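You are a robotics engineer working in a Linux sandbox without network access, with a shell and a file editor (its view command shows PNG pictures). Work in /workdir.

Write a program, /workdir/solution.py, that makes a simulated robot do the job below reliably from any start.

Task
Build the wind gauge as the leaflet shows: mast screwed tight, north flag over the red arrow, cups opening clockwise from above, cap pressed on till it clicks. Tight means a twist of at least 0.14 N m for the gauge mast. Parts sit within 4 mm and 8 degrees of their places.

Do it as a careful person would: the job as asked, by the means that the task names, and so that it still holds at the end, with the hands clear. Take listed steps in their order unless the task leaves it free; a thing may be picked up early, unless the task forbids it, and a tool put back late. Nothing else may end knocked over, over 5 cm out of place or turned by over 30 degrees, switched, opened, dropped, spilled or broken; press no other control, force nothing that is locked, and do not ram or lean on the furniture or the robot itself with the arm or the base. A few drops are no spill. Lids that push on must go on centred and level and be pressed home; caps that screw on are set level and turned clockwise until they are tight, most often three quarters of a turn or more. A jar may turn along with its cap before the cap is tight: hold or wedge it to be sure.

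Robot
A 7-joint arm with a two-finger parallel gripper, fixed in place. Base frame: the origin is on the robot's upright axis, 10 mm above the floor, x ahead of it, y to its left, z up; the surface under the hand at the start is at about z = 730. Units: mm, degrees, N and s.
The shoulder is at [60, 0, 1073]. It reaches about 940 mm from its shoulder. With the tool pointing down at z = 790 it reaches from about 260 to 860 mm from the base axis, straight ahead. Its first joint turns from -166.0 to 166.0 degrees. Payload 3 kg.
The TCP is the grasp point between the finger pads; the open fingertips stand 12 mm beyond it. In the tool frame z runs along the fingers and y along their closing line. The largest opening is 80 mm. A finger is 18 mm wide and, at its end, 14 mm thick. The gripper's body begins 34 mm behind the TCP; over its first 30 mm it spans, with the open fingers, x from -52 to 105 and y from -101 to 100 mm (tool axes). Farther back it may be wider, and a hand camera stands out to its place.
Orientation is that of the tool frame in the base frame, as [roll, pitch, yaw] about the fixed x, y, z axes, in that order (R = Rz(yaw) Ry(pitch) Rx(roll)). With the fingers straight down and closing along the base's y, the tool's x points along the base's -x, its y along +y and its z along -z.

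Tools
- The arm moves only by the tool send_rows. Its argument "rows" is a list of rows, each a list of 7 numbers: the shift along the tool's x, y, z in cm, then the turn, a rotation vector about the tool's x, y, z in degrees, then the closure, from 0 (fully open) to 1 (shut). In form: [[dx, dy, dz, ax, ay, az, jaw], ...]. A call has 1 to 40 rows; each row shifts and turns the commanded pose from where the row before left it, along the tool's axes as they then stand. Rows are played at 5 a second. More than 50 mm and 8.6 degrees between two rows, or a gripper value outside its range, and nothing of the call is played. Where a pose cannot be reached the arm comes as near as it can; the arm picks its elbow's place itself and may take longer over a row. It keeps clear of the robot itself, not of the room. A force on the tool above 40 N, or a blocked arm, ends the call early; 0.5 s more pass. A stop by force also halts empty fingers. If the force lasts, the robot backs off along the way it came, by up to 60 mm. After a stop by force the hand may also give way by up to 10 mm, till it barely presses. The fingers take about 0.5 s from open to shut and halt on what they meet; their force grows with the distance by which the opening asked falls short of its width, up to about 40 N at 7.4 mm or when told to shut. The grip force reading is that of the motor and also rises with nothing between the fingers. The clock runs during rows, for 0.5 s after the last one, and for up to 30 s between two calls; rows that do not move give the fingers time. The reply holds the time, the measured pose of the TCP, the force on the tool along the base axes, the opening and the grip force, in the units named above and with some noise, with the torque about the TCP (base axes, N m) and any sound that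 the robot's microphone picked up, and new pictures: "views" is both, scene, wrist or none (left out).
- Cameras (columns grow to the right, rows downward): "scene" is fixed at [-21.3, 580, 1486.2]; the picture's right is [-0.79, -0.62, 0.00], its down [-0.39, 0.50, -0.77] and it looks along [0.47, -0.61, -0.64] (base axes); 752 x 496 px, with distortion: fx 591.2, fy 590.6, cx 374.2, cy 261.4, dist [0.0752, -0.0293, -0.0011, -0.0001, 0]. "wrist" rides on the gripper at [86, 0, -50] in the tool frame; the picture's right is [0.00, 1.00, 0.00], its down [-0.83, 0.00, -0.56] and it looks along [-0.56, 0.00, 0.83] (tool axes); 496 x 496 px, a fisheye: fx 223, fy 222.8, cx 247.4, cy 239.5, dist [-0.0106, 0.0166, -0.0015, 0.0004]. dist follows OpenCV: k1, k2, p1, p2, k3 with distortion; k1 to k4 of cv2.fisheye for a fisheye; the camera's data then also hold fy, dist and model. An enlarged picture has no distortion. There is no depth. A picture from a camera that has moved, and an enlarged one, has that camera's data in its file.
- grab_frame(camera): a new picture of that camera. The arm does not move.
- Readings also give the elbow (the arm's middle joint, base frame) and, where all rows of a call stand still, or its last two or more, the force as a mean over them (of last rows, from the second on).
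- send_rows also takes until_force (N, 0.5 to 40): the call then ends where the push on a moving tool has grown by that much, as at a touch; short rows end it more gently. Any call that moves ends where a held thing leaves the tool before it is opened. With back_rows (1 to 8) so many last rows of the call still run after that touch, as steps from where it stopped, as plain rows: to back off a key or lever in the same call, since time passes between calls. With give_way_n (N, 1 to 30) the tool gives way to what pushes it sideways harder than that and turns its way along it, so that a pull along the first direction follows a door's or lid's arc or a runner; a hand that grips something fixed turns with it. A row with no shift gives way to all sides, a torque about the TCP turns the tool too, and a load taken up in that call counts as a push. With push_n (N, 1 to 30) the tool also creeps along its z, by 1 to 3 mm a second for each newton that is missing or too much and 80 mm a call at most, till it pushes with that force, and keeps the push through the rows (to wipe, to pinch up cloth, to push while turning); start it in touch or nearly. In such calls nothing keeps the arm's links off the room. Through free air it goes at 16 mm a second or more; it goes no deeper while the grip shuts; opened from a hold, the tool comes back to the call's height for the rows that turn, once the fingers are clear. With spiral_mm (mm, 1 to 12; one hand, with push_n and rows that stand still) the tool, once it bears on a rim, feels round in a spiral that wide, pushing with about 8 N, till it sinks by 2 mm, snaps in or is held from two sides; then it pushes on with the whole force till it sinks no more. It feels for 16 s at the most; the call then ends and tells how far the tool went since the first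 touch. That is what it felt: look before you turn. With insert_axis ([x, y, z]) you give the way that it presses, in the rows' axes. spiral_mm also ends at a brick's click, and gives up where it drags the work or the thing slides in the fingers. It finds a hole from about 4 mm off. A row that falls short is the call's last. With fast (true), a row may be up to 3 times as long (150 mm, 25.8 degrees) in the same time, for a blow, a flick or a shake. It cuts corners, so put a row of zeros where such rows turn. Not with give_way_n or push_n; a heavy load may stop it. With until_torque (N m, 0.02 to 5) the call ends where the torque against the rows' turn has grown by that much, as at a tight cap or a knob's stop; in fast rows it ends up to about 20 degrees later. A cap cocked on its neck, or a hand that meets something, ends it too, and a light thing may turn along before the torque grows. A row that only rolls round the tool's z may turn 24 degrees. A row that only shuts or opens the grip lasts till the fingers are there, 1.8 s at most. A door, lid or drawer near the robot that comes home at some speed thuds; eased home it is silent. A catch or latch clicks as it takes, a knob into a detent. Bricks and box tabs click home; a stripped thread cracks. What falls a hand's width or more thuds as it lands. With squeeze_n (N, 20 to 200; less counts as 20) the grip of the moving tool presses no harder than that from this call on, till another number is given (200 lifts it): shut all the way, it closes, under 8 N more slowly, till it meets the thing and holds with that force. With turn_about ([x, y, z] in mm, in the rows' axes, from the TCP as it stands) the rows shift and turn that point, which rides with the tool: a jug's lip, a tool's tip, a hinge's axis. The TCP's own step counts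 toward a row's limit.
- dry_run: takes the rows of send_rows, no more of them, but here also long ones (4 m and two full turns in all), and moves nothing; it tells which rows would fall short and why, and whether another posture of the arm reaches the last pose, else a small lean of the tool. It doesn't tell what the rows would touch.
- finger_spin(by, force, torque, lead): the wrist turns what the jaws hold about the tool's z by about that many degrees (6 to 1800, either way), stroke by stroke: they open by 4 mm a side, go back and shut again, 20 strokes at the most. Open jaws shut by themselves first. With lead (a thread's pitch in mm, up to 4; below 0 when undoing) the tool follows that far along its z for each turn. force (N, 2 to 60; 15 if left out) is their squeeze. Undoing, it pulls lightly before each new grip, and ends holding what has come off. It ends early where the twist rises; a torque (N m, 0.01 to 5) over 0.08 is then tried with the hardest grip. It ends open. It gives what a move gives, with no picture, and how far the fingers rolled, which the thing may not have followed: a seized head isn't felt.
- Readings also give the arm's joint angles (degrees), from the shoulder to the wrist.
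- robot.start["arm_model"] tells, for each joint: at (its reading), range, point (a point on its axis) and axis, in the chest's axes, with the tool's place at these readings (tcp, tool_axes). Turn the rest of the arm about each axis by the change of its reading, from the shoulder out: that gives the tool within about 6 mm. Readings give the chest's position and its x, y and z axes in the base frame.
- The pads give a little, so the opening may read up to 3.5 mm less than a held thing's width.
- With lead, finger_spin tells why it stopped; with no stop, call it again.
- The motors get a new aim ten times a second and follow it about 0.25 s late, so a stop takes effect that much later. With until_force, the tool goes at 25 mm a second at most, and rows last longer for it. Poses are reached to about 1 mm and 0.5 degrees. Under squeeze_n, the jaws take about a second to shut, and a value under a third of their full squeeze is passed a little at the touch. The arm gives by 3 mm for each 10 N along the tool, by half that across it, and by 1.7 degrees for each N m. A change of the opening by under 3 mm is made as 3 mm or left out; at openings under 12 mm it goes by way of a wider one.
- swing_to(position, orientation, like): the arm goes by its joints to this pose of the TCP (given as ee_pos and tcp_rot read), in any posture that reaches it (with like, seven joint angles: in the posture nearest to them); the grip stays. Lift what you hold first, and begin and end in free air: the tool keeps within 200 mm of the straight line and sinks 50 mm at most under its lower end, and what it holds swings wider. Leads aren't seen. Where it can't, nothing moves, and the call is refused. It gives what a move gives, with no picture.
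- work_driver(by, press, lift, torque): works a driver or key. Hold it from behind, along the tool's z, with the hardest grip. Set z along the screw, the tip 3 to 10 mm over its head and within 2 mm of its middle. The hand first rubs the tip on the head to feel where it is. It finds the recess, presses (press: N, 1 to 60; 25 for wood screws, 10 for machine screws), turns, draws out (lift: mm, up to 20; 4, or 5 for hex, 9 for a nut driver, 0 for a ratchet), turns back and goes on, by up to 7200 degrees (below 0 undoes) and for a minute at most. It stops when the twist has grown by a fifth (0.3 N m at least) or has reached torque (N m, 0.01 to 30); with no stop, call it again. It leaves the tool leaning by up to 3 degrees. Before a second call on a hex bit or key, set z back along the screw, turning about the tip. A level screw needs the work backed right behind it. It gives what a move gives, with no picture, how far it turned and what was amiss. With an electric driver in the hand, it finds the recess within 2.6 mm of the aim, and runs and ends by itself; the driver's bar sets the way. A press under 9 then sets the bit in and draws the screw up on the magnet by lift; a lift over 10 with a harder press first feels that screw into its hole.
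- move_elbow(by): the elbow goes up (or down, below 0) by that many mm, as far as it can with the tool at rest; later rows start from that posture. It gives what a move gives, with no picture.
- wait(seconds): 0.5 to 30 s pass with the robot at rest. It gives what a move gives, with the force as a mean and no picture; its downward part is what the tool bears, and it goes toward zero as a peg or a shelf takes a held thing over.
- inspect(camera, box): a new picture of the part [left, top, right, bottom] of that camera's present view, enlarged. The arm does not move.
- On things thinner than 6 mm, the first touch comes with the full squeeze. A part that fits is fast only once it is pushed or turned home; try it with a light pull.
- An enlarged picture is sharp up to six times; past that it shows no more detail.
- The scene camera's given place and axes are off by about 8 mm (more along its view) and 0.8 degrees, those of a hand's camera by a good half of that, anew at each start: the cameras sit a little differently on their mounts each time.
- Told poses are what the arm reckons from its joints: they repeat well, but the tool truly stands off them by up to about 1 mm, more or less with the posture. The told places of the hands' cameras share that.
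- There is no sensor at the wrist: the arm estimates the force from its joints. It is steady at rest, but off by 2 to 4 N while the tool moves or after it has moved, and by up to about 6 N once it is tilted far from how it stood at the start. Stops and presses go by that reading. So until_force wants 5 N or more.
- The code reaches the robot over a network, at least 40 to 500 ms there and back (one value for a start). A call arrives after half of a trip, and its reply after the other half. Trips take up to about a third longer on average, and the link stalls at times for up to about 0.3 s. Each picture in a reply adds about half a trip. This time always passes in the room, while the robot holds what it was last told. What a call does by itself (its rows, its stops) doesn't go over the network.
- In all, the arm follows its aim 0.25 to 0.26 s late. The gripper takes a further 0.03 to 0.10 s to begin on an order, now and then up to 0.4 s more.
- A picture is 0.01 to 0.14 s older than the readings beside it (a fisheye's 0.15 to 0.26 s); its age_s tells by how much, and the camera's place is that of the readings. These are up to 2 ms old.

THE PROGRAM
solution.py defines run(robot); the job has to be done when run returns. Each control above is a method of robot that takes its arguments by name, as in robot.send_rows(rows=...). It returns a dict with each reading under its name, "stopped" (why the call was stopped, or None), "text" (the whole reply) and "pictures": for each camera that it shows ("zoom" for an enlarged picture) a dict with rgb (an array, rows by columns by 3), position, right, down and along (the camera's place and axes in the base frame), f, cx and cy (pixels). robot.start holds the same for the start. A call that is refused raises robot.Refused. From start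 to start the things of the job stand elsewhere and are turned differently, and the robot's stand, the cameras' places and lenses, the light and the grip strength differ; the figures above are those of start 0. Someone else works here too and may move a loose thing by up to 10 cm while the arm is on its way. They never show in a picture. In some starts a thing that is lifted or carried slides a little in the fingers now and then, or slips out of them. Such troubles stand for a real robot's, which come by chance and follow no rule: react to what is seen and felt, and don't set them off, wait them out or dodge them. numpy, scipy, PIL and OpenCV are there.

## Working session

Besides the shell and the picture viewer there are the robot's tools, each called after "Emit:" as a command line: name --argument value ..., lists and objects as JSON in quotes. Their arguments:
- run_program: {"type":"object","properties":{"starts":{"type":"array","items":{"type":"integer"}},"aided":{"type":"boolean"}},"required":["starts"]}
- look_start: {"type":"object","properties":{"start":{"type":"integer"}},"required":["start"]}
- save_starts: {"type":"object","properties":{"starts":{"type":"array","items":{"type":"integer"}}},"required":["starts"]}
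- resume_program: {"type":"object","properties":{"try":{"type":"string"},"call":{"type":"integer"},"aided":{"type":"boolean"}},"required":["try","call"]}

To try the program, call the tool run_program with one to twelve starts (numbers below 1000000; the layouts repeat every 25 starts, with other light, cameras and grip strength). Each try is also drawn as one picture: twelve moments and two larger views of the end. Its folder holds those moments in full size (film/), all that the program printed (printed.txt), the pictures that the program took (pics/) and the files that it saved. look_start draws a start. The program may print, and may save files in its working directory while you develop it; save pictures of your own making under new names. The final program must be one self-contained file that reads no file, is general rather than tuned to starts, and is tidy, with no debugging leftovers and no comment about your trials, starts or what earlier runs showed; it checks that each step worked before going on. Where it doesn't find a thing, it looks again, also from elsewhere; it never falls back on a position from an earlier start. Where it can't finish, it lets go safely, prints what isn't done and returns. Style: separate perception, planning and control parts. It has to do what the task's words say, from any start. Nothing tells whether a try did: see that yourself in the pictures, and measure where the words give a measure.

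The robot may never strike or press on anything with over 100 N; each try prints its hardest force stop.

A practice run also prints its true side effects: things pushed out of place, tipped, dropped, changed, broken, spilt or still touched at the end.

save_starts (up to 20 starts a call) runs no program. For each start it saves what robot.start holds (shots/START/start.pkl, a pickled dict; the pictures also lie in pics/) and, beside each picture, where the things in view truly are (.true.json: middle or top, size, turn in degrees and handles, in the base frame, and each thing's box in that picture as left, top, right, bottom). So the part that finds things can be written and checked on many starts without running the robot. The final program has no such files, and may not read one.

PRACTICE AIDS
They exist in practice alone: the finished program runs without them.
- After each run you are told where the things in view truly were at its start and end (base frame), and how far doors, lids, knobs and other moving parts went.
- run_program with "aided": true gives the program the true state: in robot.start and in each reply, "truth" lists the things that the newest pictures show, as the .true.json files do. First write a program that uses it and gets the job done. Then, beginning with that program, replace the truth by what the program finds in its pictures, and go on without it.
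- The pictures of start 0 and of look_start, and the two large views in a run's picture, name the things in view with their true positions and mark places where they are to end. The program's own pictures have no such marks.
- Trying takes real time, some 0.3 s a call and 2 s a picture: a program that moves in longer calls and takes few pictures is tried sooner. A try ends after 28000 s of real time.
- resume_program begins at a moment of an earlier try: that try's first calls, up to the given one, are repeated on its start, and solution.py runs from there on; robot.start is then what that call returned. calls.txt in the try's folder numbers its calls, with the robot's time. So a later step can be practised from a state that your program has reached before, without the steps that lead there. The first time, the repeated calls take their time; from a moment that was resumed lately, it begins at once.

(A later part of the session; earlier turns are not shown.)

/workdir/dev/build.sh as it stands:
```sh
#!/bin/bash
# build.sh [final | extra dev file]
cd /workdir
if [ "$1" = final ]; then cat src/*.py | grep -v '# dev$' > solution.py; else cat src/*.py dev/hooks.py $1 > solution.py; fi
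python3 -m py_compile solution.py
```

```bash
cd /workdir && cat src/50_control.py src/52_scout.py
```

```text
# =============================================================================
# Control: the arm and the cameras
# =============================================================================

class Setback(Exception):
    """A step has not gone as planned."""


class NoWay(Setback):
    """The arm can't get to a pose."""


class Arm:
    """The robot's moves, in poses of the base frame, and its newest readings."""
    ROW_TIME, MOST_ROWS = 0.2, 40

    def __init__(self, robot):
        self.robot = robot
        self._read(robot.start)
        self.closure = self._closure(self.opening)

    def _read(self, reply):
        self.tool = pose(reply["ee_pos"], Rotation.from_euler("xyz", reply["tcp_rot"], degrees=True).as_matrix())
        self.joints = np.array(reply["joint angles"], float)
        self.force = np.array(reply["force"], float)
        self.torque = np.array(reply["torque"], float)
        self.opening = reply["opening"]
        self.stopped = reply.get("stopped")
        self.text = reply.get("text", "")

    @staticmethod
    def _closure(opening):
        return float(np.clip(1 - opening / 80, 0, 1))

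    def play(self, rows, **options):
        """Plays rows of shifts in mm and turns; tells whether they were stopped."""
        rows = [[*(float(v) / 10 for v in row[:3]), *map(float, row[3:]), self.closure] for row in rows]
        for first in range(0, len(rows), self.MOST_ROWS):
            self._read(self.robot.send_rows(rows=rows[first:first + self.MOST_ROWS], **options))
            if self.stopped:
                break
        return bool(self.stopped)

    def glide(self, *targets, speed, **options):
        """Moves the tool along straight lines; tells whether it was stopped."""
        rows, here = [], self.tool
        for target in targets:
            change = to_vector(inverse(here) @ target)
            count = int(max(np.linalg.norm(change[:3]) / (speed * self.ROW_TIME), np.linalg.norm(change[3:]) / 4)) + 1
            steps = [from_vector(change * k / count) for k in range(count + 1)]
            rows += [to_vector(inverse(a) @ b) for a, b in zip(steps, steps[1:])]
            here = target
        return self.play(rows, **options)

    def feel(self, *targets, speed=25, force=9):
        """Moves slowly until the tool meets something; tells whether it did."""
        return self.glide(*targets, speed=speed, until_force=force)

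    def nudge(self, *vectors, **options):
        """Feels its way along the vectors, one after the other, without turning."""
        return self.feel(*(shift(*way) @ self.tool for way in np.cumsum(vectors, axis=0)), **options)

    def swing(self, tool, posture):
        angles = Rotation.from_matrix(tool[:3, :3]).as_euler("xyz", degrees=True)
        self._read(self.robot.swing_to(position=tool[:3, 3].tolist(), orientation=angles.tolist(), like=posture.tolist()))

    def set_opening(self, opening, squeeze=FULL_SQUEEZE):
        self.closure = self._closure(opening)
        self.play([np.zeros(6)], squeeze_n=squeeze)

    def settle(self):
        self._read(self.robot.wait(seconds=0.5))

    def spin(self, **options):
        self._read(self.robot.finger_spin(**options))
        self.closure = self._closure(self.opening)


class Cameras:
    """Takes enlarged pictures."""

    def __init__(self, robot, arm):
        self.robot, self.arm = robot, arm
        self.lenses = robot.start["pictures"]
        self.told_mount = inverse(arm.tool) @ camera_pose(self.lenses["wrist"])
        self.error = np.eye(4)

    @property
    def mount(self):
        return self.told_mount @ self.error

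    def scene(self):
        height, width = self.lenses["scene"]["rgb"].shape[:2]
        picture = self.robot.inspect(camera="scene", box=[0, 0, width, height])["pictures"]["zoom"]
        return View(picture, camera_pose(picture))

    def wrist(self, point, radius):
        """A view of the ball about the point."""
        lens = self.lenses["wrist"]
        centre = apply(inverse(self.arm.tool @ self.mount), point)
        right = unit(np.cross((0, 1, 0), centre))
        down = np.cross(unit(centre), right)
        pixels = lens_pixels(lens, centre + radius * np.array([right, -right, down, -down]))
        size = np.array(lens["rgb"].shape[1::-1])
        window = np.r_[np.clip(pixels.min(axis=0), 0, size - 40), np.clip(pixels.max(axis=0), 40, size)]
        picture = self.robot.inspect(camera="wrist", box=window.round().astype(int).tolist())["pictures"]["zoom"]
        return View(picture, camera_pose(picture) @ self.error)


class Mover:
    """Carries out the router's ways, and keeps track of what the hand holds."""

    def __init__(self, arm, router):
        self.arm, self.router = arm, router
        self.part = self.held = None

    @property
    def load(self):
        return Load(self.arm.opening, self.part and self.part.kind.shape, self.held)

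    def withdraw(self):
        """Brings the hand into free air."""
        gate = self.router.gate(self.arm.tool, self.arm.joints, self.load)
        for _ in range(8):
            if gate is not None:
                break
            self.arm.nudge(20 * way_out(self.arm.tool))
            gate = self.router.gate(self.arm.tool, self.arm.joints, self.load)
        else:
            raise Setback("there is no clear way out for the hand")
        if gap(gate[0], self.arm.tool)[0] > 10 and self.arm.glide(gate[0], speed=60):
            raise Setback("the hand met something on its way out")

    def travel(self, posture):
        """Swings through free air to the posture."""
        self.withdraw()
        refused = 0
        while refused < 5:
            path = next(itertools.islice(self.router.swings(self.arm.joints, posture, self.load), refused, None), None)
            if path is None:
                break
            try:
                for stop in path:
                    self.arm.swing(self.router.kinematics.tool_at(stop), stop)
                    if self.arm.stopped:
                        raise Setback("a swing was stopped")
                return
            except self.arm.robot.Refused:
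                refused += 1
        raise NoWay("the arm has no way to a pose")

    def hover(self, approach):
        """Goes along the approach up to its last leg."""
        self.travel(approach.posture)
        if self.arm.feel(approach.poses[1]):
            raise Setback("the hand met something on its way in")


# =============================================================================
# Control: looking for things
# =============================================================================

BENCH_LEVEL = 745.0


def find_base(arm, cameras, kinematics):
    """The base's rough pose, from the scene camera or else from the wrist camera swept over the bench."""
    def views():
        yield cameras.scene()
        start = arm.joints
        for swing in (0, 30, 60, -30):
            posture = start + (swing, 0, 0, -15, 0, 15, 0)
            arm.swing(kinematics.tool_at(posture), posture)
            arm.settle()
            yield cameras.wrist(apply(arm.tool, (-50, 0, 330)), 300)
            yield cameras.scene()

    for view in views():
        fits = search(BASE, [view], red_spots(view, BENCH_LEVEL), 55)
        if fits and fits[0][0] > 0.45:
            return upright(fits[0][1])
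    raise Setback("the base is nowhere to be seen")


class Scout:
    """Moves the wrist camera about and keeps the world up to date."""

    def __init__(self, mover, cameras):
        self.mover, self.cameras = mover, cameras
        self.arm, self.router, self.world = mover.arm, mover.router, mover.router.world
        self.mistaken = []

    def picture(self, point, radius, without=()):
        """A view from where the hand is, in which the hand and the other known things are accounted for."""
        view = self.cameras.wrist(point, radius)
        view.blockers.append((hand_outline(round(self.arm.opening)), self.arm.tool))
        for shape, T in self.world.bodies(without):
            view.account_for(shape, T)
        return view

    def sights(self, point, pitch, bearing=0.0, loose=False):
        """Lines of sight near the one that leans by pitch, toward a bearing counted from the arm's; with their costs."""
        outward = heading(point - self.router.kinematics.shoulder)

        def sight(lean, way):
            return (turn("z", outward + way) @ turn("y", -lean))[:3, 2] * -1

        wanted = sight(pitch, bearing)
        others = [sight(lean, way) for lean in range(12, 65, 12) for way in range(0, 360, 30)]
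        return [(s, angle_between(s, wanted) / 12) for s in [wanted] + others if loose or angle_between(s, wanted) < 35]

    def look(self, point, radius, distance, sights, without=()):
        """A view of the ball about the point along one of the sights, or None if the arm reaches none."""
        self.mover.withdraw()
        for farther in (1, 1.2):
            postures = self.router.viewpoints(point, distance * farther, sights, self.cameras.mount, self.arm.joints, self.mover.load)
            for posture in itertools.islice(postures, 4):
                with contextlib.suppress(NoWay):
                    self.mover.travel(posture)
                    self.arm.settle()
                    return self.picture(point, radius, without)
        return None

    def views_of(self, part, T, pitch, radius, count, without=()):
        """Views of a part at this pose from well apart, in which little hides it."""
        shape = part.kind.shape
        point, marks = apply(T, shape.middle), apply(T, thinned(shape.skin, 30))
        others = [(other, inverse(P)) for other, P in self.world.bodies((part,))
                  if np.linalg.norm((apply(P, other.middle) - point)[:2]) < 250 and apply(P, other.corners)[:, 2].max() > point[2] + 8]

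        def hidden_share(sight):
            hidden = [other.hides(apply(back, point - 300 * sight), apply(back, marks)) for other, back in others]
            return np.any(hidden, axis=0).mean()

        sights = [(s, abs(angle_between(s, -UP) - pitch) / 15 + 5 * hidden_share(s)) for s, _ in self.sights(point, pitch, loose=True)]
        views = []
        for _ in range(count):
            view = self.look(point, radius, 290, sorted(sights, key=lambda s: s[1])[:36], (part, *without))
            if view is not None:
                views.append(view)
                sights = [(s, cost) for s, cost in sights if angle_between(s, point - view.eye) > 27]
        return views

    def measure_base(self):
        """Finds the base's exact pose and, with it, how the wrist camera truly sits."""
        point = apply(self.world.tray, (0, 0, 30))
        view = self.look(point, 150, 400, self.sights(point, 20))
        fits = search(BASE, [self._bare(view)], [self.world.tray[:3, 3]], 70) if view else []
        if not fits or fits[0][0] < LIKELY:
            raise Setback("the base is not where the first look showed it")
        self.world.lay_out(upright(fits[0][1]))
        point = apply(self.world.tray, (0, 0, 30))
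        views = [self.look(point, 92, 300, self.sights(point, pitch, bearing))
                 for pitch, bearing in ((45, 0), (42, 70), (25, 140), (25, -140), (42, -70))]
        views = [self._bare(view) for view in views if view]
        self.cameras.error, T = calibrate(views, self.world.tray)
        self.world.lay_out(T)
        show("base", views, BASE.shape, self.world.tray, to_vector(self.cameras.error))  # dev
        if len(views) < 3 or edge_support(BASE.shape, self.world.tray, views) < 0.4:
            raise Setback("the views of the base don't agree")

    @staticmethod
    def _bare(view):
        """The view with only the hand accounted for."""
        del view.blockers[1:]
        return view

    def measure_leaflet(self):
        point = apply(self.world.tray, (0, 260, 100))
        view = self.look(point, 300, 480, self.sights(point, 45))
        self.world.leaflet = view and locate_leaflet(view, self.world.tray)
        show("leaflet", [view], LEAFLET.shape, self.world.leaflet)  # dev

    def _plausible(self, part):
        """A test of whether the part can be at a pose: on the bench, in nothing else, and not where it was sought in vain."""
        shape, others = part.kind.shape, self.world.bodies((part,))

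        def test(T):
            points = apply(T, thinned(shape.skin, 100))
            lowest = apply(T, shape.corners)[:, 2].min() - self.world.tray[2, 3]
            return (TABLE_LEVEL - 12 < lowest < 90
                    and all(np.mean(other.distance(apply(inverse(P), points)) < -1.5) < 0.3 for other, P in others)
                    and not any(kind is part.kind and np.linalg.norm(spot - apply(T, shape.middle)) < 15
                                for kind, spot in self.mistaken))

        return test

    def _take_stock(self, parts, views, spots):
        """Finds the parts in wide views, one after the other."""
        last_poses = [[] if part.pose is None else [part.pose] for part in parts]
        for part in parts:
            part.pose = part.seat = None
        for part, last in zip(parts, last_poses):
            guesses = homes(part.kind, self.world.tray) + last
            score, T = locate(part.kind, views, guesses, spots, 38, self._plausible(part))
            log("stock", part.kind.name, round(score, 2), T)  # dev
            if score > LIKELY:
                part.pose = T
                for view in views:
                    view.account_for(part.kind.shape, T)
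        show_all("stock", views, self.world)  # dev

    def survey(self, pitch=0):
        """Looks over the whole bench for all the loose parts."""
        loose = [part for part in self.world.parts if not part.mounted and part is not self.mover.part]
        points = apply(self.world.tray, [(x, -25, 10) for x in range(-380, 381, 190)])
        views = [self.look(point, 235, 430, self.sights(point, pitch), loose) for point in points[::-1]]
        spots = apply(self.world.tray, [(x, y, 0) for x in range(-560, 561, 70) for y in range(-225, 200, 70)])
        self._take_stock(loose, [view for view in views if view], spots)

    def look_around(self, point):
        """Looks for the loose parts near a point, and for those that are lost."""
        loose = [part for part in self.world.parts if not part.mounted and part is not self.mover.part
                 and (part.pose is None or np.linalg.norm((part.middle - point)[:2]) < 130)]
        point = np.r_[point[:2], self.world.tray[2, 3]]
        view = self.look(point, 190, 400, self.sights(point, 0), loose)
        if view:
            self._take_stock(loose, [view], point + [(x, y, 0) for x in range(-105, 106, 70) for y in range(-105, 106, 70)])

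    def examine(self, part):
        """Measures a loose part from near by; tells whether it is where it was thought to be."""
        views = self.views_of(part, part.pose, 25, max(70, part.kind.shape.radius + 20), 2)
        spot = np.r_[part.middle[:2], self.world.tray[2, 3]]
        score, T = locate(part.kind, views, [part.pose], [spot], 30, self._plausible(part))
        show("examine " + part.kind.name, views, part.kind.shape, T, score)  # dev
        part.pose = T if score > SURE - 0.08 else None
        return part.pose is not None

    def measure(self, part):
        """Measures a part that sits in a seat or carries one; tells whether it is there."""
        kind = part.kind
        views = self.views_of(part, part.pose, 40, max(45, kind.shape.radius + 15), 2)
        score, T = refine(kind.shape, part.pose, views)
        if score < SURE and kind in SPINNERS:
            fits = [refine(kind.shape, part.pose @ turn("z", wrap(yaw, kind.period)), views) for yaw in range(0, kind.period, 5)]
            score, T = max(fits, key=lambda fit: fit[0])
        if not kind.period:
            T = T @ turn("z", heading((inverse(T) @ part.pose)[:3, 0]))
        show("measure " + kind.name, views, kind.shape, T, score, to_vector(inverse(part.pose) @ T))  # dev
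        if score > LIKELY:
            self.world.move(part, T)
        return score > LIKELY

    def measure_carrier(self, carrier):
        """Measures a carrier; where it isn't found, the base may have been moved with all that is on it."""
        if self.measure(carrier):
            return
        base = self.world.base
        views = self.views_of(base, base.pose, 35, 190, 2, [part for part in self.world.parts if part.seat])
        fits = search(BASE, views, [base.pose[:3, 3]], 110)
        if fits and fits[0][0] > LIKELY:
            self.world.move(base, upright(fits[0][1]))
            self.measure(base)
        if not self.measure(carrier):
            raise Setback(f"the {carrier.kind.name} is not where it was")

    def sight_from_above(self, part, point):
        """Corrects a part's pose by a look at the point where the hand is about to take it."""
        shape = part.kind.shape
        self.arm.settle()
        view = self.picture(point, min(shape.radius + 25, 60), (part,))
        T = fit_pose(shape, part.pose, [view], (3, 2, 1.2, 0.7), (2, 2, 0.3, 0.2, 0.2, 2))
        show("hover " + part.kind.name, [view], shape, T, support(shape, T, [view]), to_vector(inverse(part.pose) @ T))  # dev
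        if support(shape, T, [view]) < LIKELY - 0.05:
            raise Setback(f"the {part.kind.name} is no longer where it lay")
        part.pose = T

    def sight_carrier(self, carrier, view):
        """Corrects a carrier's pose by the view from the hand's place over its seat."""
        shape = carrier.kind.shape
        freedom = (0.5, 0.5, 0.2, 0.7, 0.7, 2) if carrier.kind in SPINNERS else (0.6, 0.6, 0.2, 0.01, 0.01, 0.3)
        view.blockers = [(other, T) for other, T in view.blockers if T is not carrier.pose]
        view.blockers.append((self.mover.part.kind.shape, self.arm.tool @ self.mover.held))
        T = fit_pose(shape, carrier.pose, [view], (2, 1.2, 0.7, 0.5), freedom, pose(carrier.pose[:3, 3]))
        show("carrier " + carrier.kind.name, [view], shape, T, edge_support(shape, T, [view]), to_vector(inverse(carrier.pose) @ T))  # dev
        if edge_support(shape, T, [view]) > LIKELY:
            self.world.move(carrier, T)

    def pin_down(self, part):
        """Makes sure of a part's pose, looking ever more widely for it."""
        if part.seat:
            self.measure_carrier(part.seat.carrier)
            if self.measure(part) and part.seat.holds(part, loosely=True):
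                return
            part.seat = None
        last = None if part.pose is None else part.middle
        if last is not None and self.examine(part):
            return
        searches = [functools.partial(self.look_around, last)] * (last is not None)
        for widen in searches + [self.survey, functools.partial(self.survey, 30)]:
            widen()
            if part.pose is not None:
                spot = part.middle
                if self.examine(part):
                    return
                self.mistaken.append((part.kind, spot))
        self.mistaken.clear()
        raise Setback(f"the {part.kind.name} is nowhere to be seen")
```

```bash
cd /workdir && cat src/54_handler.py src/60_job.py dev/hooks.py dev/plantest.py
```

```text
# =============================================================================
# Control: taking parts and putting them in place
# =============================================================================

def centred(held, hold):
    """A part's pose in the hand once the closing pads have squared it up."""
    frame = held @ hold.frame
    normal = frame[:3, 1] * np.sign(frame[1, 1])
    squared = from_vector(np.r_[0, 0, 0, np.degrees(np.cross(normal, (0, 1, 0)))]) @ pose(axes=frame[:3, :3])
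    return shift(frame[0, 3], 0, frame[2, 3]) @ squared @ inverse(hold.frame)


class Handler:
    """The hand's skills."""
    PROBES = ((0, 0), (0, 1.5), (0, -1.5), (1.5, 0), (-1.5, 0), (0, 3), (0, -3), (2, 2), (-2, -2), (2, -2), (-2, 2))
    TIGHT = 0.16

    def __init__(self, mover, scout, planner):
        self.mover, self.scout, self.planner = mover, scout, planner
        self.arm, self.world = mover.arm, scout.world
        self.grip = self.taken_from = None

    @property
    def held_pose(self):
        return self.arm.tool @ self.mover.held

    def carry_out(self, transfer):
        self.pick(transfer)
        if transfer.goal.seat:
            self.insert(seat_goals(transfer.part.kind, [transfer.goal.seat]))
        else:
            self.park(parking_goals([transfer.goal.pose]))

    @contextlib.contextmanager
    def _attempt_at(self, tool):
        """After a setback at this pose of the tool, plans prefer other poses."""
        try:
            yield
        except Setback:
            self.planner.shunned.append(tool)
            raise

    def pick(self, transfer):
        """Takes the part and lifts it clear."""
        arm, part, grip = self.arm, transfer.part, transfer.grip
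        with self._attempt_at(part.pose @ grip.tool):
            arm.set_opening(grip.opening)
            self.mover.hover(transfer.way_in)
            self.scout.sight_from_above(part, (part.pose @ grip.tool)[:3, 3])
            self._lower_onto(part, part.pose @ grip.tool)
            arm.set_opening(0, grip.hold.squeeze)
            log("shut", arm.opening, grip.hold.width, to_vector(inverse(part.pose @ grip.tool) @ arm.tool))  # dev
            self.grip, self.taken_from = grip, part.pose
            if not self._holds():
                arm.set_opening(grip.opening)
                raise Setback(f"the jaws missed the {part.kind.name}")
            self.mover.part, self.mover.held = part, centred(inverse(arm.tool) @ part.pose, grip.hold)
            part.pose = part.seat = None
            if arm.nudge(30 * UP, force=15):
                raise Setback(f"the {part.kind.name} has not come up with the hand")
            self.check_hold()

    def _lower_onto(self, part, tool):
        """Lowers the open hand to the grip; where the fingertips have to go down to the tray, until they touch it."""
        arm, out = self.arm, way_out(tool)
        is_low = Load(arm.opening).clearance(self.world.obstacles((part,)), shift(*-2 * out) @ tool, 1.0) < 0
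        if not arm.feel(shift(*5 * out) @ tool):
            arm.nudge(tool[:3, 3] - 2.5 * is_low * out - arm.tool[:3, 3], speed=6, force=6)
        if (arm.tool[:3, 3] - tool[:3, 3]) @ out > 3:
            raise Setback(f"the fingers met something above the {part.kind.name}")

    def _holds(self):
        hold = self.grip.hold
        return (hold.width / 4 if hold.is_rough else max(hold.width - 4, 0.6)) < self.arm.opening < hold.width + 2.5

    def check_hold(self):
        """Measures how the part lies in the hand, and returns the view in which it did."""
        arm, kind = self.arm, self.mover.part.kind
        arm.settle()
        if not self._holds():
            raise Setback(f"the {kind.name} has slipped")
        if self.grip.hold.is_rough:
            return None
        view = self.scout.picture(0.7 * self.held_pose[:3, 3] + 0.3 * arm.tool[:3, 3], 35 + 0.45 * np.linalg.norm(self.mover.held[:3, 3]))
        score, held = locate_held(kind, self.mover.held, arm.tool, view)
        show("held " + kind.name, [view], kind.shape, arm.tool @ held, score, to_vector(held @ inverse(self.mover.held)), arm.opening)  # dev
        if score < LIKELY - 0.1:
            raise Setback(f"the {kind.name} has turned in the fingers")
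        self.mover.held = held
        return view

    def carry(self, goals):
        """Brings the held part over one of the goals, and returns that goal."""
        part = self.mover.part
        transfers = self.planner.placements(part, [replace(self.grip, tool=inverse(self.mover.held))], goals)
        for transfer in transfers[:10]:
            way = self.planner.way_to_place(transfer)
            if way:
                with contextlib.suppress(NoWay), self._attempt_at(way.poses[-1]):
                    self.mover.hover(way)
                    return transfer.goal
        self.planner.shunned.append(self.taken_from @ self.grip.tool)
        raise Setback(f"the {part.kind.name} can't be brought to its place in this grip")

    def release(self):
        """Opens the jaws and draws the fingers off the part."""
        self.mover.part.pose = self.held_pose
        self.mover.part = self.mover.held = None
        self.arm.set_opening(max(release_opening(self.grip.hold), self.arm.opening + 6))
        self.arm.nudge(25 * way_out(self.arm.tool), force=12)

    def park(self, goals):
        """Lays the held part down on the tray."""
        goal = self.carry(goals)
        self.arm.nudge(goal.pose[:3, 3] - UP - self.held_pose[:3, 3], speed=12, force=6)
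        self.release()

    def insert(self, goals):
        """Puts the held part into its seat, probing round the mouth where it doesn't go in at once."""
        part, goal = self.mover.part, self.carry(goals)
        seat, depth = goal.seat, goal.lift - HEADROOM
        place = inverse(seat.pose) @ goal.pose
        with self._attempt_at(goal.pose @ inverse(self.mover.held)):
            for probe in self.PROBES:
                self.scout.sight_carrier(seat.carrier, self.check_hold())
                if self._enter(seat.pose @ place @ shift(*probe, depth), depth):
                    break
                self.arm.nudge((HEADROOM - 2) * UP, force=15)
            else:
                raise Setback(f"the {part.kind.name} doesn't find its way in")
            self._slide_down(seat.pose @ place, beyond=4 * (depth == seat.depth))
        self.release()
        part.pose, part.seat = seat.pose @ pose((0, 0, seat.proud), place[:3, :3]), seat

    def _enter(self, mouth, depth):
        """Lines the part up at the pose in which it meets the seat's mouth, and pushes; tells whether it went in."""
        arm, tip = self.arm, (0, 0, self.mover.part.kind.shape.low[2])

        def way_to(height):
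            return apply(mouth @ shift(z=height), tip) - apply(self.held_pose, tip)

        if gap(mouth, self.held_pose)[1] > 0.8 and arm.feel(mouth @ shift(z=HEADROOM - 3) @ inverse(self.mover.held), speed=12):
            return False
        for height in (6, 3):
            arm.nudge(way_to(height), speed=12)
        log("align", -way_to(0), gap(mouth, self.held_pose)[1], arm.force)  # dev
        arm.nudge(way_to(1) * (0.7, 0.7, 1), (0, 0, -1 - min(depth, 7)), speed=6)
        log("enter", -way_to(0), arm.force, arm.stopped)  # dev
        return way_to(0)[2] > min(4.0, depth / 2)

    def _slide_down(self, target, beyond):
        """Lowers the part along what guides it, easing off any push from the side."""
        arm, axis = self.arm, target[:3, 2]

        def left():
            return (self.held_pose[:3, 3] - target[:3, 3]) @ axis

        for force in (10, 10, 20):
            stopped = False
            while left() > 5 and not stopped:
                ease = 0.1 * arm.force * (1, 1, 0) * (np.linalg.norm(arm.force[:2]) > 3)
                stopped = arm.nudge(ease - axis * min(left() - 3, 25), speed=20, force=force)
                log("down", (self.held_pose - target)[:3, 3], arm.force, arm.stopped)  # dev
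            if left() <= 5:
                arm.nudge(-axis * (left() + beyond), speed=6, force=force)
                log("home", (self.held_pose - target)[:3, 3], arm.force, arm.stopped)  # dev
            if left() < 2.5 or not self._holds():
                return
        raise Setback(f"the {self.mover.part.kind.name} sticks on its way down")

    def let_go(self):
        """After a setback: lays down what the hand still holds, or notes where it was lost."""
        arm, part = self.arm, self.mover.part
        if part is None:
            return
        arm.set_opening(0, self.grip.hold.squeeze)
        if arm.opening > 0.6:
            with contextlib.suppress(Setback):
                turns = [*self.planner.tray_rests(part.kind), pose(axes=self.taken_from[:3, :3])]
                poses = [T for rest in turns for T in self.planner.parking_poses(part, rest)] + [self.taken_from]
                return self.park(parking_goals(poses, np.linspace(0, 6, len(poses))))
        below = np.r_[self.held_pose[:2, 3], self.world.tray[2, 3]]
        self.release()
        part.pose = set_down(part.kind.shape, part.kind.rests[0], below)

    def _reach_from_above(self, T, opening):
        """Brings the hand over a pose, pointing down along its z, and returns the tool's pose there."""
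        way = self.planner.way_to_any([T @ turn("z", yaw) @ UPSIDE_DOWN for yaw in range(0, 360, 15)], opening)
        if way is None:
            raise NoWay("the hand has no way to the top of the mast")
        self.arm.set_opening(opening)
        self.mover.hover(way)
        return way.poses[-1]

    def screw_tight(self, mast):
        """Turns the mast clockwise until two tries in a row meet the twist that counts as tight."""
        arm = self.arm
        tool = self._reach_from_above(mast.seat.pose @ shift(z=MAST_LENGTH - 12), 20)
        self._lower_onto(mast, tool)
        stops = 0
        for _ in range(8):
            arm.spin(by=90 if stops else 600, force=60, lead=THREAD_PITCH, torque=self.TIGHT)
            log("spin", arm.text.split("fingers rolled")[1], (arm.tool - tool)[:3, 3])  # dev
            stops = stops + 1 if "torque asked" in (arm.stopped or "") else 0
            if stops == 2:
                break
            arm.nudge((tool[:3, 3] - arm.tool[:3, 3]) * (1, 1, 0))
        arm.nudge(35 * UP)
        if stops < 2:
            raise Setback("the mast doesn't get tight")
        mast.pose = mast.seat.pose

    def press_home(self, cap):
        """Presses on the cap with the shut fingers until it clicks."""
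        arm = self.arm
        tool = self._reach_from_above(cap.seat.pose @ shift(z=cap.seat.misfit(cap)[1] + CAP_HEIGHT + FINGERTIP + 2), 0)
        clicked = False
        for force in (15, 25, 34):
            arm.nudge(tool[:3, 3] - 25 * UP - arm.tool[:3, 3], speed=5, force=force)
            log("press", (arm.tool - tool)[:3, 3], arm.text)  # dev
            clicked = "click" in arm.text
            if clicked:
                break
        arm.nudge(25 * UP)
        if not clicked:
            raise Setback("the cap doesn't click")
        cap.pose = cap.seat.pose


# =============================================================================
# The job
# =============================================================================

class Job:
    MOST_MOVES = 12

    def __init__(self, robot):
        arm = Arm(robot)
        cameras, kinematics = Cameras(robot, arm), Kinematics(robot.start)
        self.world = World(find_base(arm, cameras, kinematics))
        router = Router(kinematics, self.world)
        self.mover, self.planner = Mover(arm, router), Planner(router)
        self.assembly = Assembly(self.planner)
        self.scout = Scout(self.mover, cameras)
        self.handler = Handler(self.mover, self.scout, self.planner)

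    def persist(self, step, tries):
        """Repeats a step until it tells that it is done; tells whether it did."""
        for _ in range(tries):
            try:
                if step():
                    return True
            except Setback as setback:
                print(f"Setback: {setback}.")
                self.handler.let_go()
        return False

    def get_bearings(self):
        self.scout.measure_base()
        self.scout.measure_leaflet()
        self.scout.survey()
        dump(self.world, self.planner)  # dev
        return True

    def carry_out(self, transfer):
        log("PLAN", describe(transfer))  # dev
        if transfer.goal.seat:
            self.scout.measure_carrier(transfer.goal.seat.carrier)
        self.handler.carry_out(transfer)

    def set_aside(self, part):
        self.scout.pin_down(part)
        transfer = self.assembly.aside(part)
        if transfer:
            self.carry_out(transfer)
        return True

    def advance(self, part, seats):
        """Makes the next move on a measured part's way to one of the seats."""
        dump(self.world, self.planner)  # dev
        measured = [part]
        while (transfer := self.assembly.next_transfer(part, seats)) and transfer.part not in measured:
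            self.scout.pin_down(transfer.part)
            measured.append(transfer.part)
        if transfer is None:
            self.scout.look_around(part.middle)
            raise Setback(f"the hand has no way to take the {part.kind.name}")
        self.carry_out(transfer)

    def stand_up(self, flag):
        """Works toward having the flag stand in a holder; tells whether it does."""
        self.scout.pin_down(flag)
        if any(seat.holds(flag) for seat in self.assembly.racks + self.assembly.seats(flag)):
            return True
        self.advance(flag, self.assembly.free_racks(flag) or self.assembly.seats(flag))
        return False

    def mount(self, part):
        """Works toward having the part fast in its seat; tells whether it is."""
        self.scout.pin_down(part)
        seats = self.assembly.seats(part)
        seat = next((seat for seat in seats if seat.holds(part, loosely=True)), None)
        if seat is None:
            self.advance(part, seats)
            return False
        part.seat = seat
        fasten = {MAST: self.handler.screw_tight, CAP: self.handler.press_home}.get(part.kind)
        if fasten:
            fasten(part)
            self.scout.pin_down(part)
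        part.mounted = seat.holds(part)
        log("MOUNTED", part.kind.name, part.mounted, seat.misfit(part))  # dev
        return part.mounted

    def assemble(self):
        """Takes the leaflet's steps that are still open, in their order; tells whether all are done."""
        last_flag = self.world.part(SOUTH)
        for part in [part for part in self.assembly.steps if not part.mounted]:
            if part.kind is NORTH and not last_flag.mounted:
                self.persist(functools.partial(self.stand_up, last_flag), self.MOST_MOVES)
            if not self.persist(functools.partial(self.mount, part), self.MOST_MOVES):
                return False
        return True

    def inspect(self):
        """Looks the finished gauge over; tells whether every part still sits in its place."""
        for part in self.assembly.steps:
            part.mounted = self.scout.measure(part) and part.seat.holds(part)
            log("FINAL", part.kind.name, part.mounted, part.seat.misfit(part), to_vector(inverse(part.seat.pose) @ part.pose)[5])  # dev
        return all(part.mounted for part in self.world.parts)

    def build(self):
        if self.persist(self.get_bearings, 3):
            for part in self.assembly.hemmed_in():
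                self.persist(functools.partial(self.set_aside, part), 4)
            self.persist(lambda: not self.assemble() or self.inspect(), 3)
        with contextlib.suppress(Setback):
            self.mover.withdraw()
        return [part.kind.name for part in self.assembly.steps if not part.mounted]


def run(robot):
    robot = Logged(robot)  # dev
    try:
        missing = Job(robot).build()
    except Setback as setback:
        print(f"Not done: {setback}, so nothing is built.")
    else:
        print("Not done: " + ", ".join(missing) + "." if missing else "The wind gauge is built.")


import os, pickle, time, builtins
np.set_printoptions(suppress=True, precision=2, linewidth=200)
_T0 = time.time(); _N = [0, 0]
def _fmt(a):
    if isinstance(a, np.ndarray) and a.shape == (4, 4): a = to_vector(a).round()
    if isinstance(a, np.ndarray): return '[' + ' '.join('%g' % round(float(x), 1) for x in a.ravel()) + ']'
    return '%.2f' % a if isinstance(a, float) else str(a)
def log(*a):
    open('log.txt', 'a').write('%d %d ' % (_N[1], time.time() - _T0) + ' '.join(map(_fmt, a)).replace('\n', ' / ') + '\n')
def print(*a):
    log('PRINT', *a)
    if not str(a[0]).startswith('Setback'): builtins.print(*a)
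def _draw(view, items, text):
    im = view.rgb.copy()
    for shape, T in items:
        i = visible_edges(shape, T, view)
        for p in view.project(apply(T, shape.edge[i])): cv2.circle(im, tuple((p * 8).round().astype(int).tolist()), 6, (0, 255, 255), -1, cv2.LINE_AA, 3)
    cv2.putText(im, text, (3, 22), 0, .7, (0, 0, 0), 4); cv2.putText(im, text, (3, 22), 0, .7, (255, 255, 0), 2)
    return im
def _shape_id(shape):
    for k in KINDS + [BASE, LEAFLET, HOLDER]:
        if k.shape is shape: return k.name
    for j, (s, _) in enumerate(FITTINGS):
        if s is shape: return j
    return ('hand', round(shape.solids[0].corners[:, 1].min() * 2))
def _save(name, views, items, extra):
    os.makedirs('ov', exist_ok=True); _N[0] += 1
    log('#%d' % _N[0], name, *extra)
    views = [v for v in views if v]
    for j, v in enumerate(views):
        cv2.imwrite('ov/%03d_%d.jpg' % (_N[0], j), _draw(v, items, '%d %s' % (_N[0], name))[..., ::-1])
    pickle.dump(dict(name=name, items=[(_shape_id(s), T) for s, T in items], views=[dict(call=_CALL[id(v.rgb)], f=v.f, centre=v.centre, told=v.told, camera=v.camera, blockers=[(_shape_id(s), T) for s, T in v.blockers]) for v in views]), open('ov/%03d.pkl' % _N[0], 'wb'))
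def show(name, views, shape, T, *extra):
    _save(name, views, [] if T is None else [(shape, T)], extra)
def show_all(name, views, world):
    _save(name, views, [(p.kind.shape, p.pose) for p in world.parts if p.pose is not None], ())
def dump(world, planner):
    os.makedirs('ov', exist_ok=True)
    pickle.dump(dict(tray=world.tray, base=world.base.pose, leaflet=world.leaflet, parts=[(p.pose, p.mounted) for p in world.parts], kin=planner.kinematics.__dict__, shunned=planner.shunned), open('ov/w%04d.pkl' % _N[1], 'wb'))
def describe(t):
    if t is None: return None
    part = t.part; a = part.pose @ t.grip.tool; b = t.goal.pose @ t.grip.tool
    return '%s -> %s %s c%.1f %+d>%+d' % (part.kind.name, t.goal.seat.carrier.kind.name if t.goal.seat else 'park', 'R' if t.grip.hold.is_rough else 'h%d' % [h is t.grip.hold for h in part.kind.holds].index(True), t.cost, angle_between(a[:3, 2], -UP) * np.sign(a[2, 0]), angle_between(b[:3, 2], -UP) * np.sign(b[2, 0])) + ' tcp' + _fmt(t.grip.tool[:3, 3])
_CALL = {}
class Logged:
    def __init__(s, robot): s._r = robot; s.start = robot.start; s.Refused = robot.Refused
    def __getattr__(s, name):
        def call(**k):
            try: r = getattr(s._r, name)(**k)
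            except s._r.Refused as e:
                log('REFUSED', name, e, np.array(k.get('like', []))); raise
            _N[1] += 1
            if 'zoom' in r.get('pictures', {}): _CALL[id(r['pictures']['zoom']['rgb'])] = _N[1]
            kk = {a: (len(b), _fmt(np.sum(b, 0)[:6] * [10, 10, 10, 1, 1, 1])) if a == 'rows' else _fmt(np.array(b)) if isinstance(b, list) else b for a, b in k.items()}
            open('io.txt', 'a').write('%d %s %s -> %s\n' % (_N[1], name, kk, r['text'].replace('\n', ' / ')))
            if 'sound' in r['text'].lower() or 'heard' in r['text'].lower(): log('SOUND', [l for l in r['text'].split('\n') if 'sound' in l.lower() or 'heard' in l.lower()])
            return r
        return call
exec(open('/workdir/dev/lib.py').read())
from multiprocessing import Pool
def desc(t):
    part=t.part;a=part.pose@t.grip.tool;b=t.goal.pose@t.grip.tool
    return '%s c%.0f %+d>%+d'%('R' if t.grip.hold.is_rough else 'h%d'%[h is t.grip.hold for h in part.kind.holds].index(True),t.cost,angle_between(a[:3,2],-UP)*np.sign(a[2,0]),angle_between(b[:3,2],-UP)*np.sign(b[2,0]))
def nm(p): return p.kind.name.split()[0 if 'flag' in p.kind.name else -1][:3]
def job(s):
    W,K,R,P=world_of(s);A=Assembly(P);out=[];t0=time.time()
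    for p in A.hemmed_in():
        t=A.aside(p);out.append('CLEAR '+nm(p)+' '+(desc(t) if t else 'NONE'))
        if t: p.pose=t.goal.pose
    order=[(p,False) for p in A.steps];order.insert(2,(W.part(SOUTH),True))
    for part,temp in order:
        o=nm(part)+':'
        if temp and any(x.holds(part) for x in A.racks): continue
        for k in range(7):
            seats=A.free_racks(part) if temp else A.seats(part)
            t=A.next_transfer(part,seats)
            if t is None: o+=' NONE';break
            final=t.part is part and t.goal.seat in seats
            o+=' '+('' if final else 'stand ' if t.goal.seat else 'park ')+('' if t.part is part else '['+nm(t.part)+'] ')+desc(t)+','
            t.part.pose=t.goal.pose;t.part.seat=t.goal.seat
            if not t.goal.seat:
                rest=max(P.tray_rests(t.part.kind),key=lambda r:max((t.goal.pose[:3,:3]@(r@S)[2,:3])[2] for S in t.part.kind.twins(360)))
                up=max((t.goal.pose[:3,:3]@(rest@S)[2,:3] for S in t.part.kind.twins(360)),key=lambda v:v[2])
                t.part.pose=set_down(t.part.kind.shape,from_vector(np.r_[0,0,0,unit(np.cross(up,UP))*angle_between(up,UP)])@pose(axes=t.goal.pose[:3,:3]),np.r_[t.part.middle[:2],W.tray[2,3]])
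            if final: break
        else: o+=' LOOP'
        seat=t.goal.seat if t and final else A.seats(part)[0]
        part.pose,part.seat,part.mounted=seat.pose,seat,not temp
        if k or t is None or t.cost>4: out.append(o)
    print(s,' | '.join(out),'%.0fs'%(time.time()-t0),flush=True)
Pool(2).map(job,[int(a) if a.isdigit() else a for a in sys.argv[1:]] or SETS,1)
```

```bash
cd /workdir && dev/build.sh && ls runs | tail -5 && cat dev/lib.py && cat dev/io.sh && cat src/36_locate.py
```

```text
013_start11
014_start11
015_start11
016_start11
017_start11
import os;os.environ["OPENBLAS_NUM_THREADS"]="1"
import sys,glob,pickle,time,json,os
for f in sorted(glob.glob('/workdir/src/*.py')): exec(compile(open(f).read(),f,'exec'))
np.set_printoptions(suppress=True,precision=2,linewidth=160)
def data(s):
    return pickle.load(open(sorted(glob.glob(f'/workdir/runs/*_start{s}/data.pkl'))[-1],'rb'))
SETS=[0,2,3,7,8,11,13,14,17,20,23,24]
def things(s):
    seen={}
    for c in ['scene','wrist']:
        for t in json.load(open(f'/workdir/shots/{s%25}/pics/000_{c}.true.json'))['things']:
            seen[(t['name'],tuple(t['centre']))]=t
    return [seen[k] for k in sorted(seen)]
def draw(view,items,scale=1,text=None):
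    im=cv2.resize(view.rgb,None,fx=scale,fy=scale,interpolation=cv2.INTER_CUBIC).copy()
    for shape,T in items:
        i=visible_edges(shape,T,view)
        for p in (view.project(apply(T,shape.edge[i]))+.5)*scale-.5: cv2.circle(im,tuple((p*8).round().astype(int).tolist()),5,(0,255,255),-1,cv2.LINE_AA,3)
    if text: cv2.putText(im,text,(3,22),0,.75,(0,0,0),4);cv2.putText(im,text,(3,22),0,.75,(255,255,0),2)
    return im
def mont(ims,cols,S,out='/workdir/pics/a.png'):
    H=int(S*max(i.shape[0]/max(i.shape[:2]) for i in ims))+1
    W=np.zeros((H*((len(ims)+cols-1)//cols),S*cols,3),'u1')
    for i,im in enumerate(ims):
        f=S/max(im.shape[:2]);im=cv2.resize(im,None,fx=f,fy=f,interpolation=cv2.INTER_AREA)[:H,:S]
        W[i//cols*H:i//cols*H+im.shape[0],i%cols*S:i%cols*S+im.shape[1]]=im
    cv2.imwrite(out,W[...,::-1])
def calibrated(s):
    d=data(s);f=f'/tmp/cal{s}.pkl'
    if not os.path.exists(f):
        vs=[View(d[k],camera_pose(d[k])) for k in d if k.startswith('cal')]
        E,B=calibrate(vs,d['B']@from_vector([3,-2,2,0,0,1]));pickle.dump((E,B),open(f,'wb'))
        print(s,to_vector(E),to_vector(inverse(d['B'])@B),np.array([edge_support(BASE.shape,B,[v]) for v in vs]))
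    E,B=pickle.load(open(f,'rb'))
    return d,{k:View(z,camera_pose(z)@E) for k,z in d.items() if isinstance(z,dict) and 'rgb' in z},B
cv2.setNumThreads(1)
def kind_of(n): return [k for k in KINDS if k.name==n][0]
def err(kind,T,T0):
    M=shift(*kind.shape.middle) if kind.period==360 else shift(z=kind.shape.middle[2])
    return min((gap(T@S@M,T0@M) for S in kind.twins(2)),key=lambda g:g[1])
def scene_view(c):
    u,v=np.meshgrid(np.arange(752.),np.arange(496.));f=c['f']
    px=lens_pixels(c,np.c_[(u.ravel()-c['cx']),(v.ravel()-c['cy']),u.ravel()*0+f]).reshape(496,752,2)
    return View(dict(c,rgb=sample(c['rgb'],px)),camera_pose(c))
def start(s): return pickle.load(open(f'/workdir/shots/{s%25}/start.pkl','rb'))
def true_base(s):
    m=[t for t in things(s) if t['name']=='gauge mast'][0]
    return shift(*m['centre'][:2],m['foot_top_z'][0])@turn('z',m['yaw'])@shift(-100,150)
def world_of(s):
    truth=pickle.load(open('/workdir/dev/truth.pkl','rb'))
    d,V,B=calibrated(s);K=Kinematics(d['start']);W=World(B);left=list(truth[s]);W.leaflet=B@shift(0,200,-9)
    for p in W.parts:
        i=[e[0] for e in left].index(p.kind.name);p.pose=left.pop(i)[1]
    R=Router(K,W);return W,K,R,Planner(R)
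#!/bin/bash
# io.sh run first last
sed -n "$2,$3p" /workdir/runs/$1/io.txt | sed -E 's# / chest position: \[[^]]*\]##; s# / chest axes: \[\[[^/]*\]\]##; s# / elbow: \[[^]]*\]##; s# / joints allow[^/]*##; s# / torque: \[[^]]*\]##; s#joint angles#q#; s#; the commanded pose.*##'


LIKELY, SURE = 0.3, 0.5


def levelled(kind, fit, views):
    """The fit with the part set flat, where it is nearly so and the views bear that out as well."""
    score, T = fit
    middle = apply(T, kind.shape.middle)
    if not kind.period and abs(T[2, 2]) < 0.7:
        T = T @ turn("z", heading(T[2, :2]) - 90)
    ups = [T[:3, :3] @ (rest @ twin)[2, :3] for rest in kind.rests + kind.falls for twin in kind.twins(360)]
    up = max(ups, key=lambda v: v[2])
    tilt = angle_between(up, UP)
    stands_on_tenon = kind.has_tenon and T[2, 2] > 0.7
    if np.radians(tilt) * kind.shape.radius < 5 and not stands_on_tenon:
        flat = from_vector(np.r_[middle, unit(np.cross(up, UP)) * tilt]) @ shift(*-middle) @ T
        views = showing(views, middle)[:3]
        flat = fit_pose(kind.shape, flat, views, (2, 1.2, 0.7), LEVEL)
        flat_score = support(kind.shape, flat, views)
        if flat_score > score - 0.03:
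            return flat_score, flat
    return score, T


def homes(kind, base):
    """The poses in which the tray's fittings hold a part of this kind."""
    if kind is MAST:
        return [base @ MAST_RING]
    if kind in (TAIL, POINTER):
        return [base @ holder @ shift(z=ARM_HEIGHT) @ turn("z", yaw) for holder in HOLDERS for yaw in (0, 180)]
    return []


def locate(kind, views, guesses, spots, reach, plausible):
    """The best (support, pose) for a part: at one of the guessed poses, or else near one of the spots."""
    fits = [(0.0, None)]

    def best_with(more):
        fits.extend(fit for fit in more if plausible(fit[1]))
        return max(fits, key=lambda fit: fit[0])

    tried = [refine(kind.shape, T, views) for T in guesses]
    best = best_with(right_side_up(fit, views) if kind is CUP else fit for fit in tried)
    if best[0] < SURE + 0.05:
        best = best_with(search(kind, views, spots, reach))
    if best[0] < SURE + 0.05:
        best = best_with(search(kind, views, spots, reach, unusual=True))
    return best if best[1] is None else levelled(kind, best, views)


def locate_leaflet(view, base):
    """The pose of the leaflet, which stands behind the tray, or None."""
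    template = Template(LEAFLET.shape)
    guesses = [template.slid(base @ shift(0, y, TABLE_LEVEL) @ turn("z", yaw), view, 70)
               for y in range(150, 300, 15) for yaw in range(-30, 31)]
    poses = [fit_pose(LEAFLET.shape, T, [view], (12, 8, 4, 2), (30, 30, 0.01, 0.01, 0.01, 10))
             for _, T in distinct(guesses, LEAFLET.shape, 8, 8)]
    T = max(poses, key=lambda P: edge_support(LEAFLET.shape, P, [view]))
    return T if edge_support(LEAFLET.shape, T, [view]) > 0.4 else None


def locate_held(kind, held, tool, view):
    """The best (support, pose in the tool frame) for a held part, which may have slid or swung between the pads."""
    def fitted(T, slack):
        T = fit_pose(kind.shape, tool @ T, [view], (1.5 * slack, slack, 0.7, 0.5),
                     (slack, 0.3, slack, 1, 5 * slack, 1), tool)
        return support(kind.shape, T, [view]), inverse(tool) @ T

    best = fitted(held, 1.0)
    if best[0] < SURE:
        down = -tool[:3, :3].T @ way_out(tool)
        others = [fitted(shift(*down * slide) @ turn("y", swing) @ held, 2.5)
                  for slide in (0, 4, 8, 13) for swing in (0, -8, 8, -18, 18, -30, 30)]
        other = max(others, key=lambda fit: fit[0])
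        best = other if other[0] > best[0] + 0.04 else best
    return best
```

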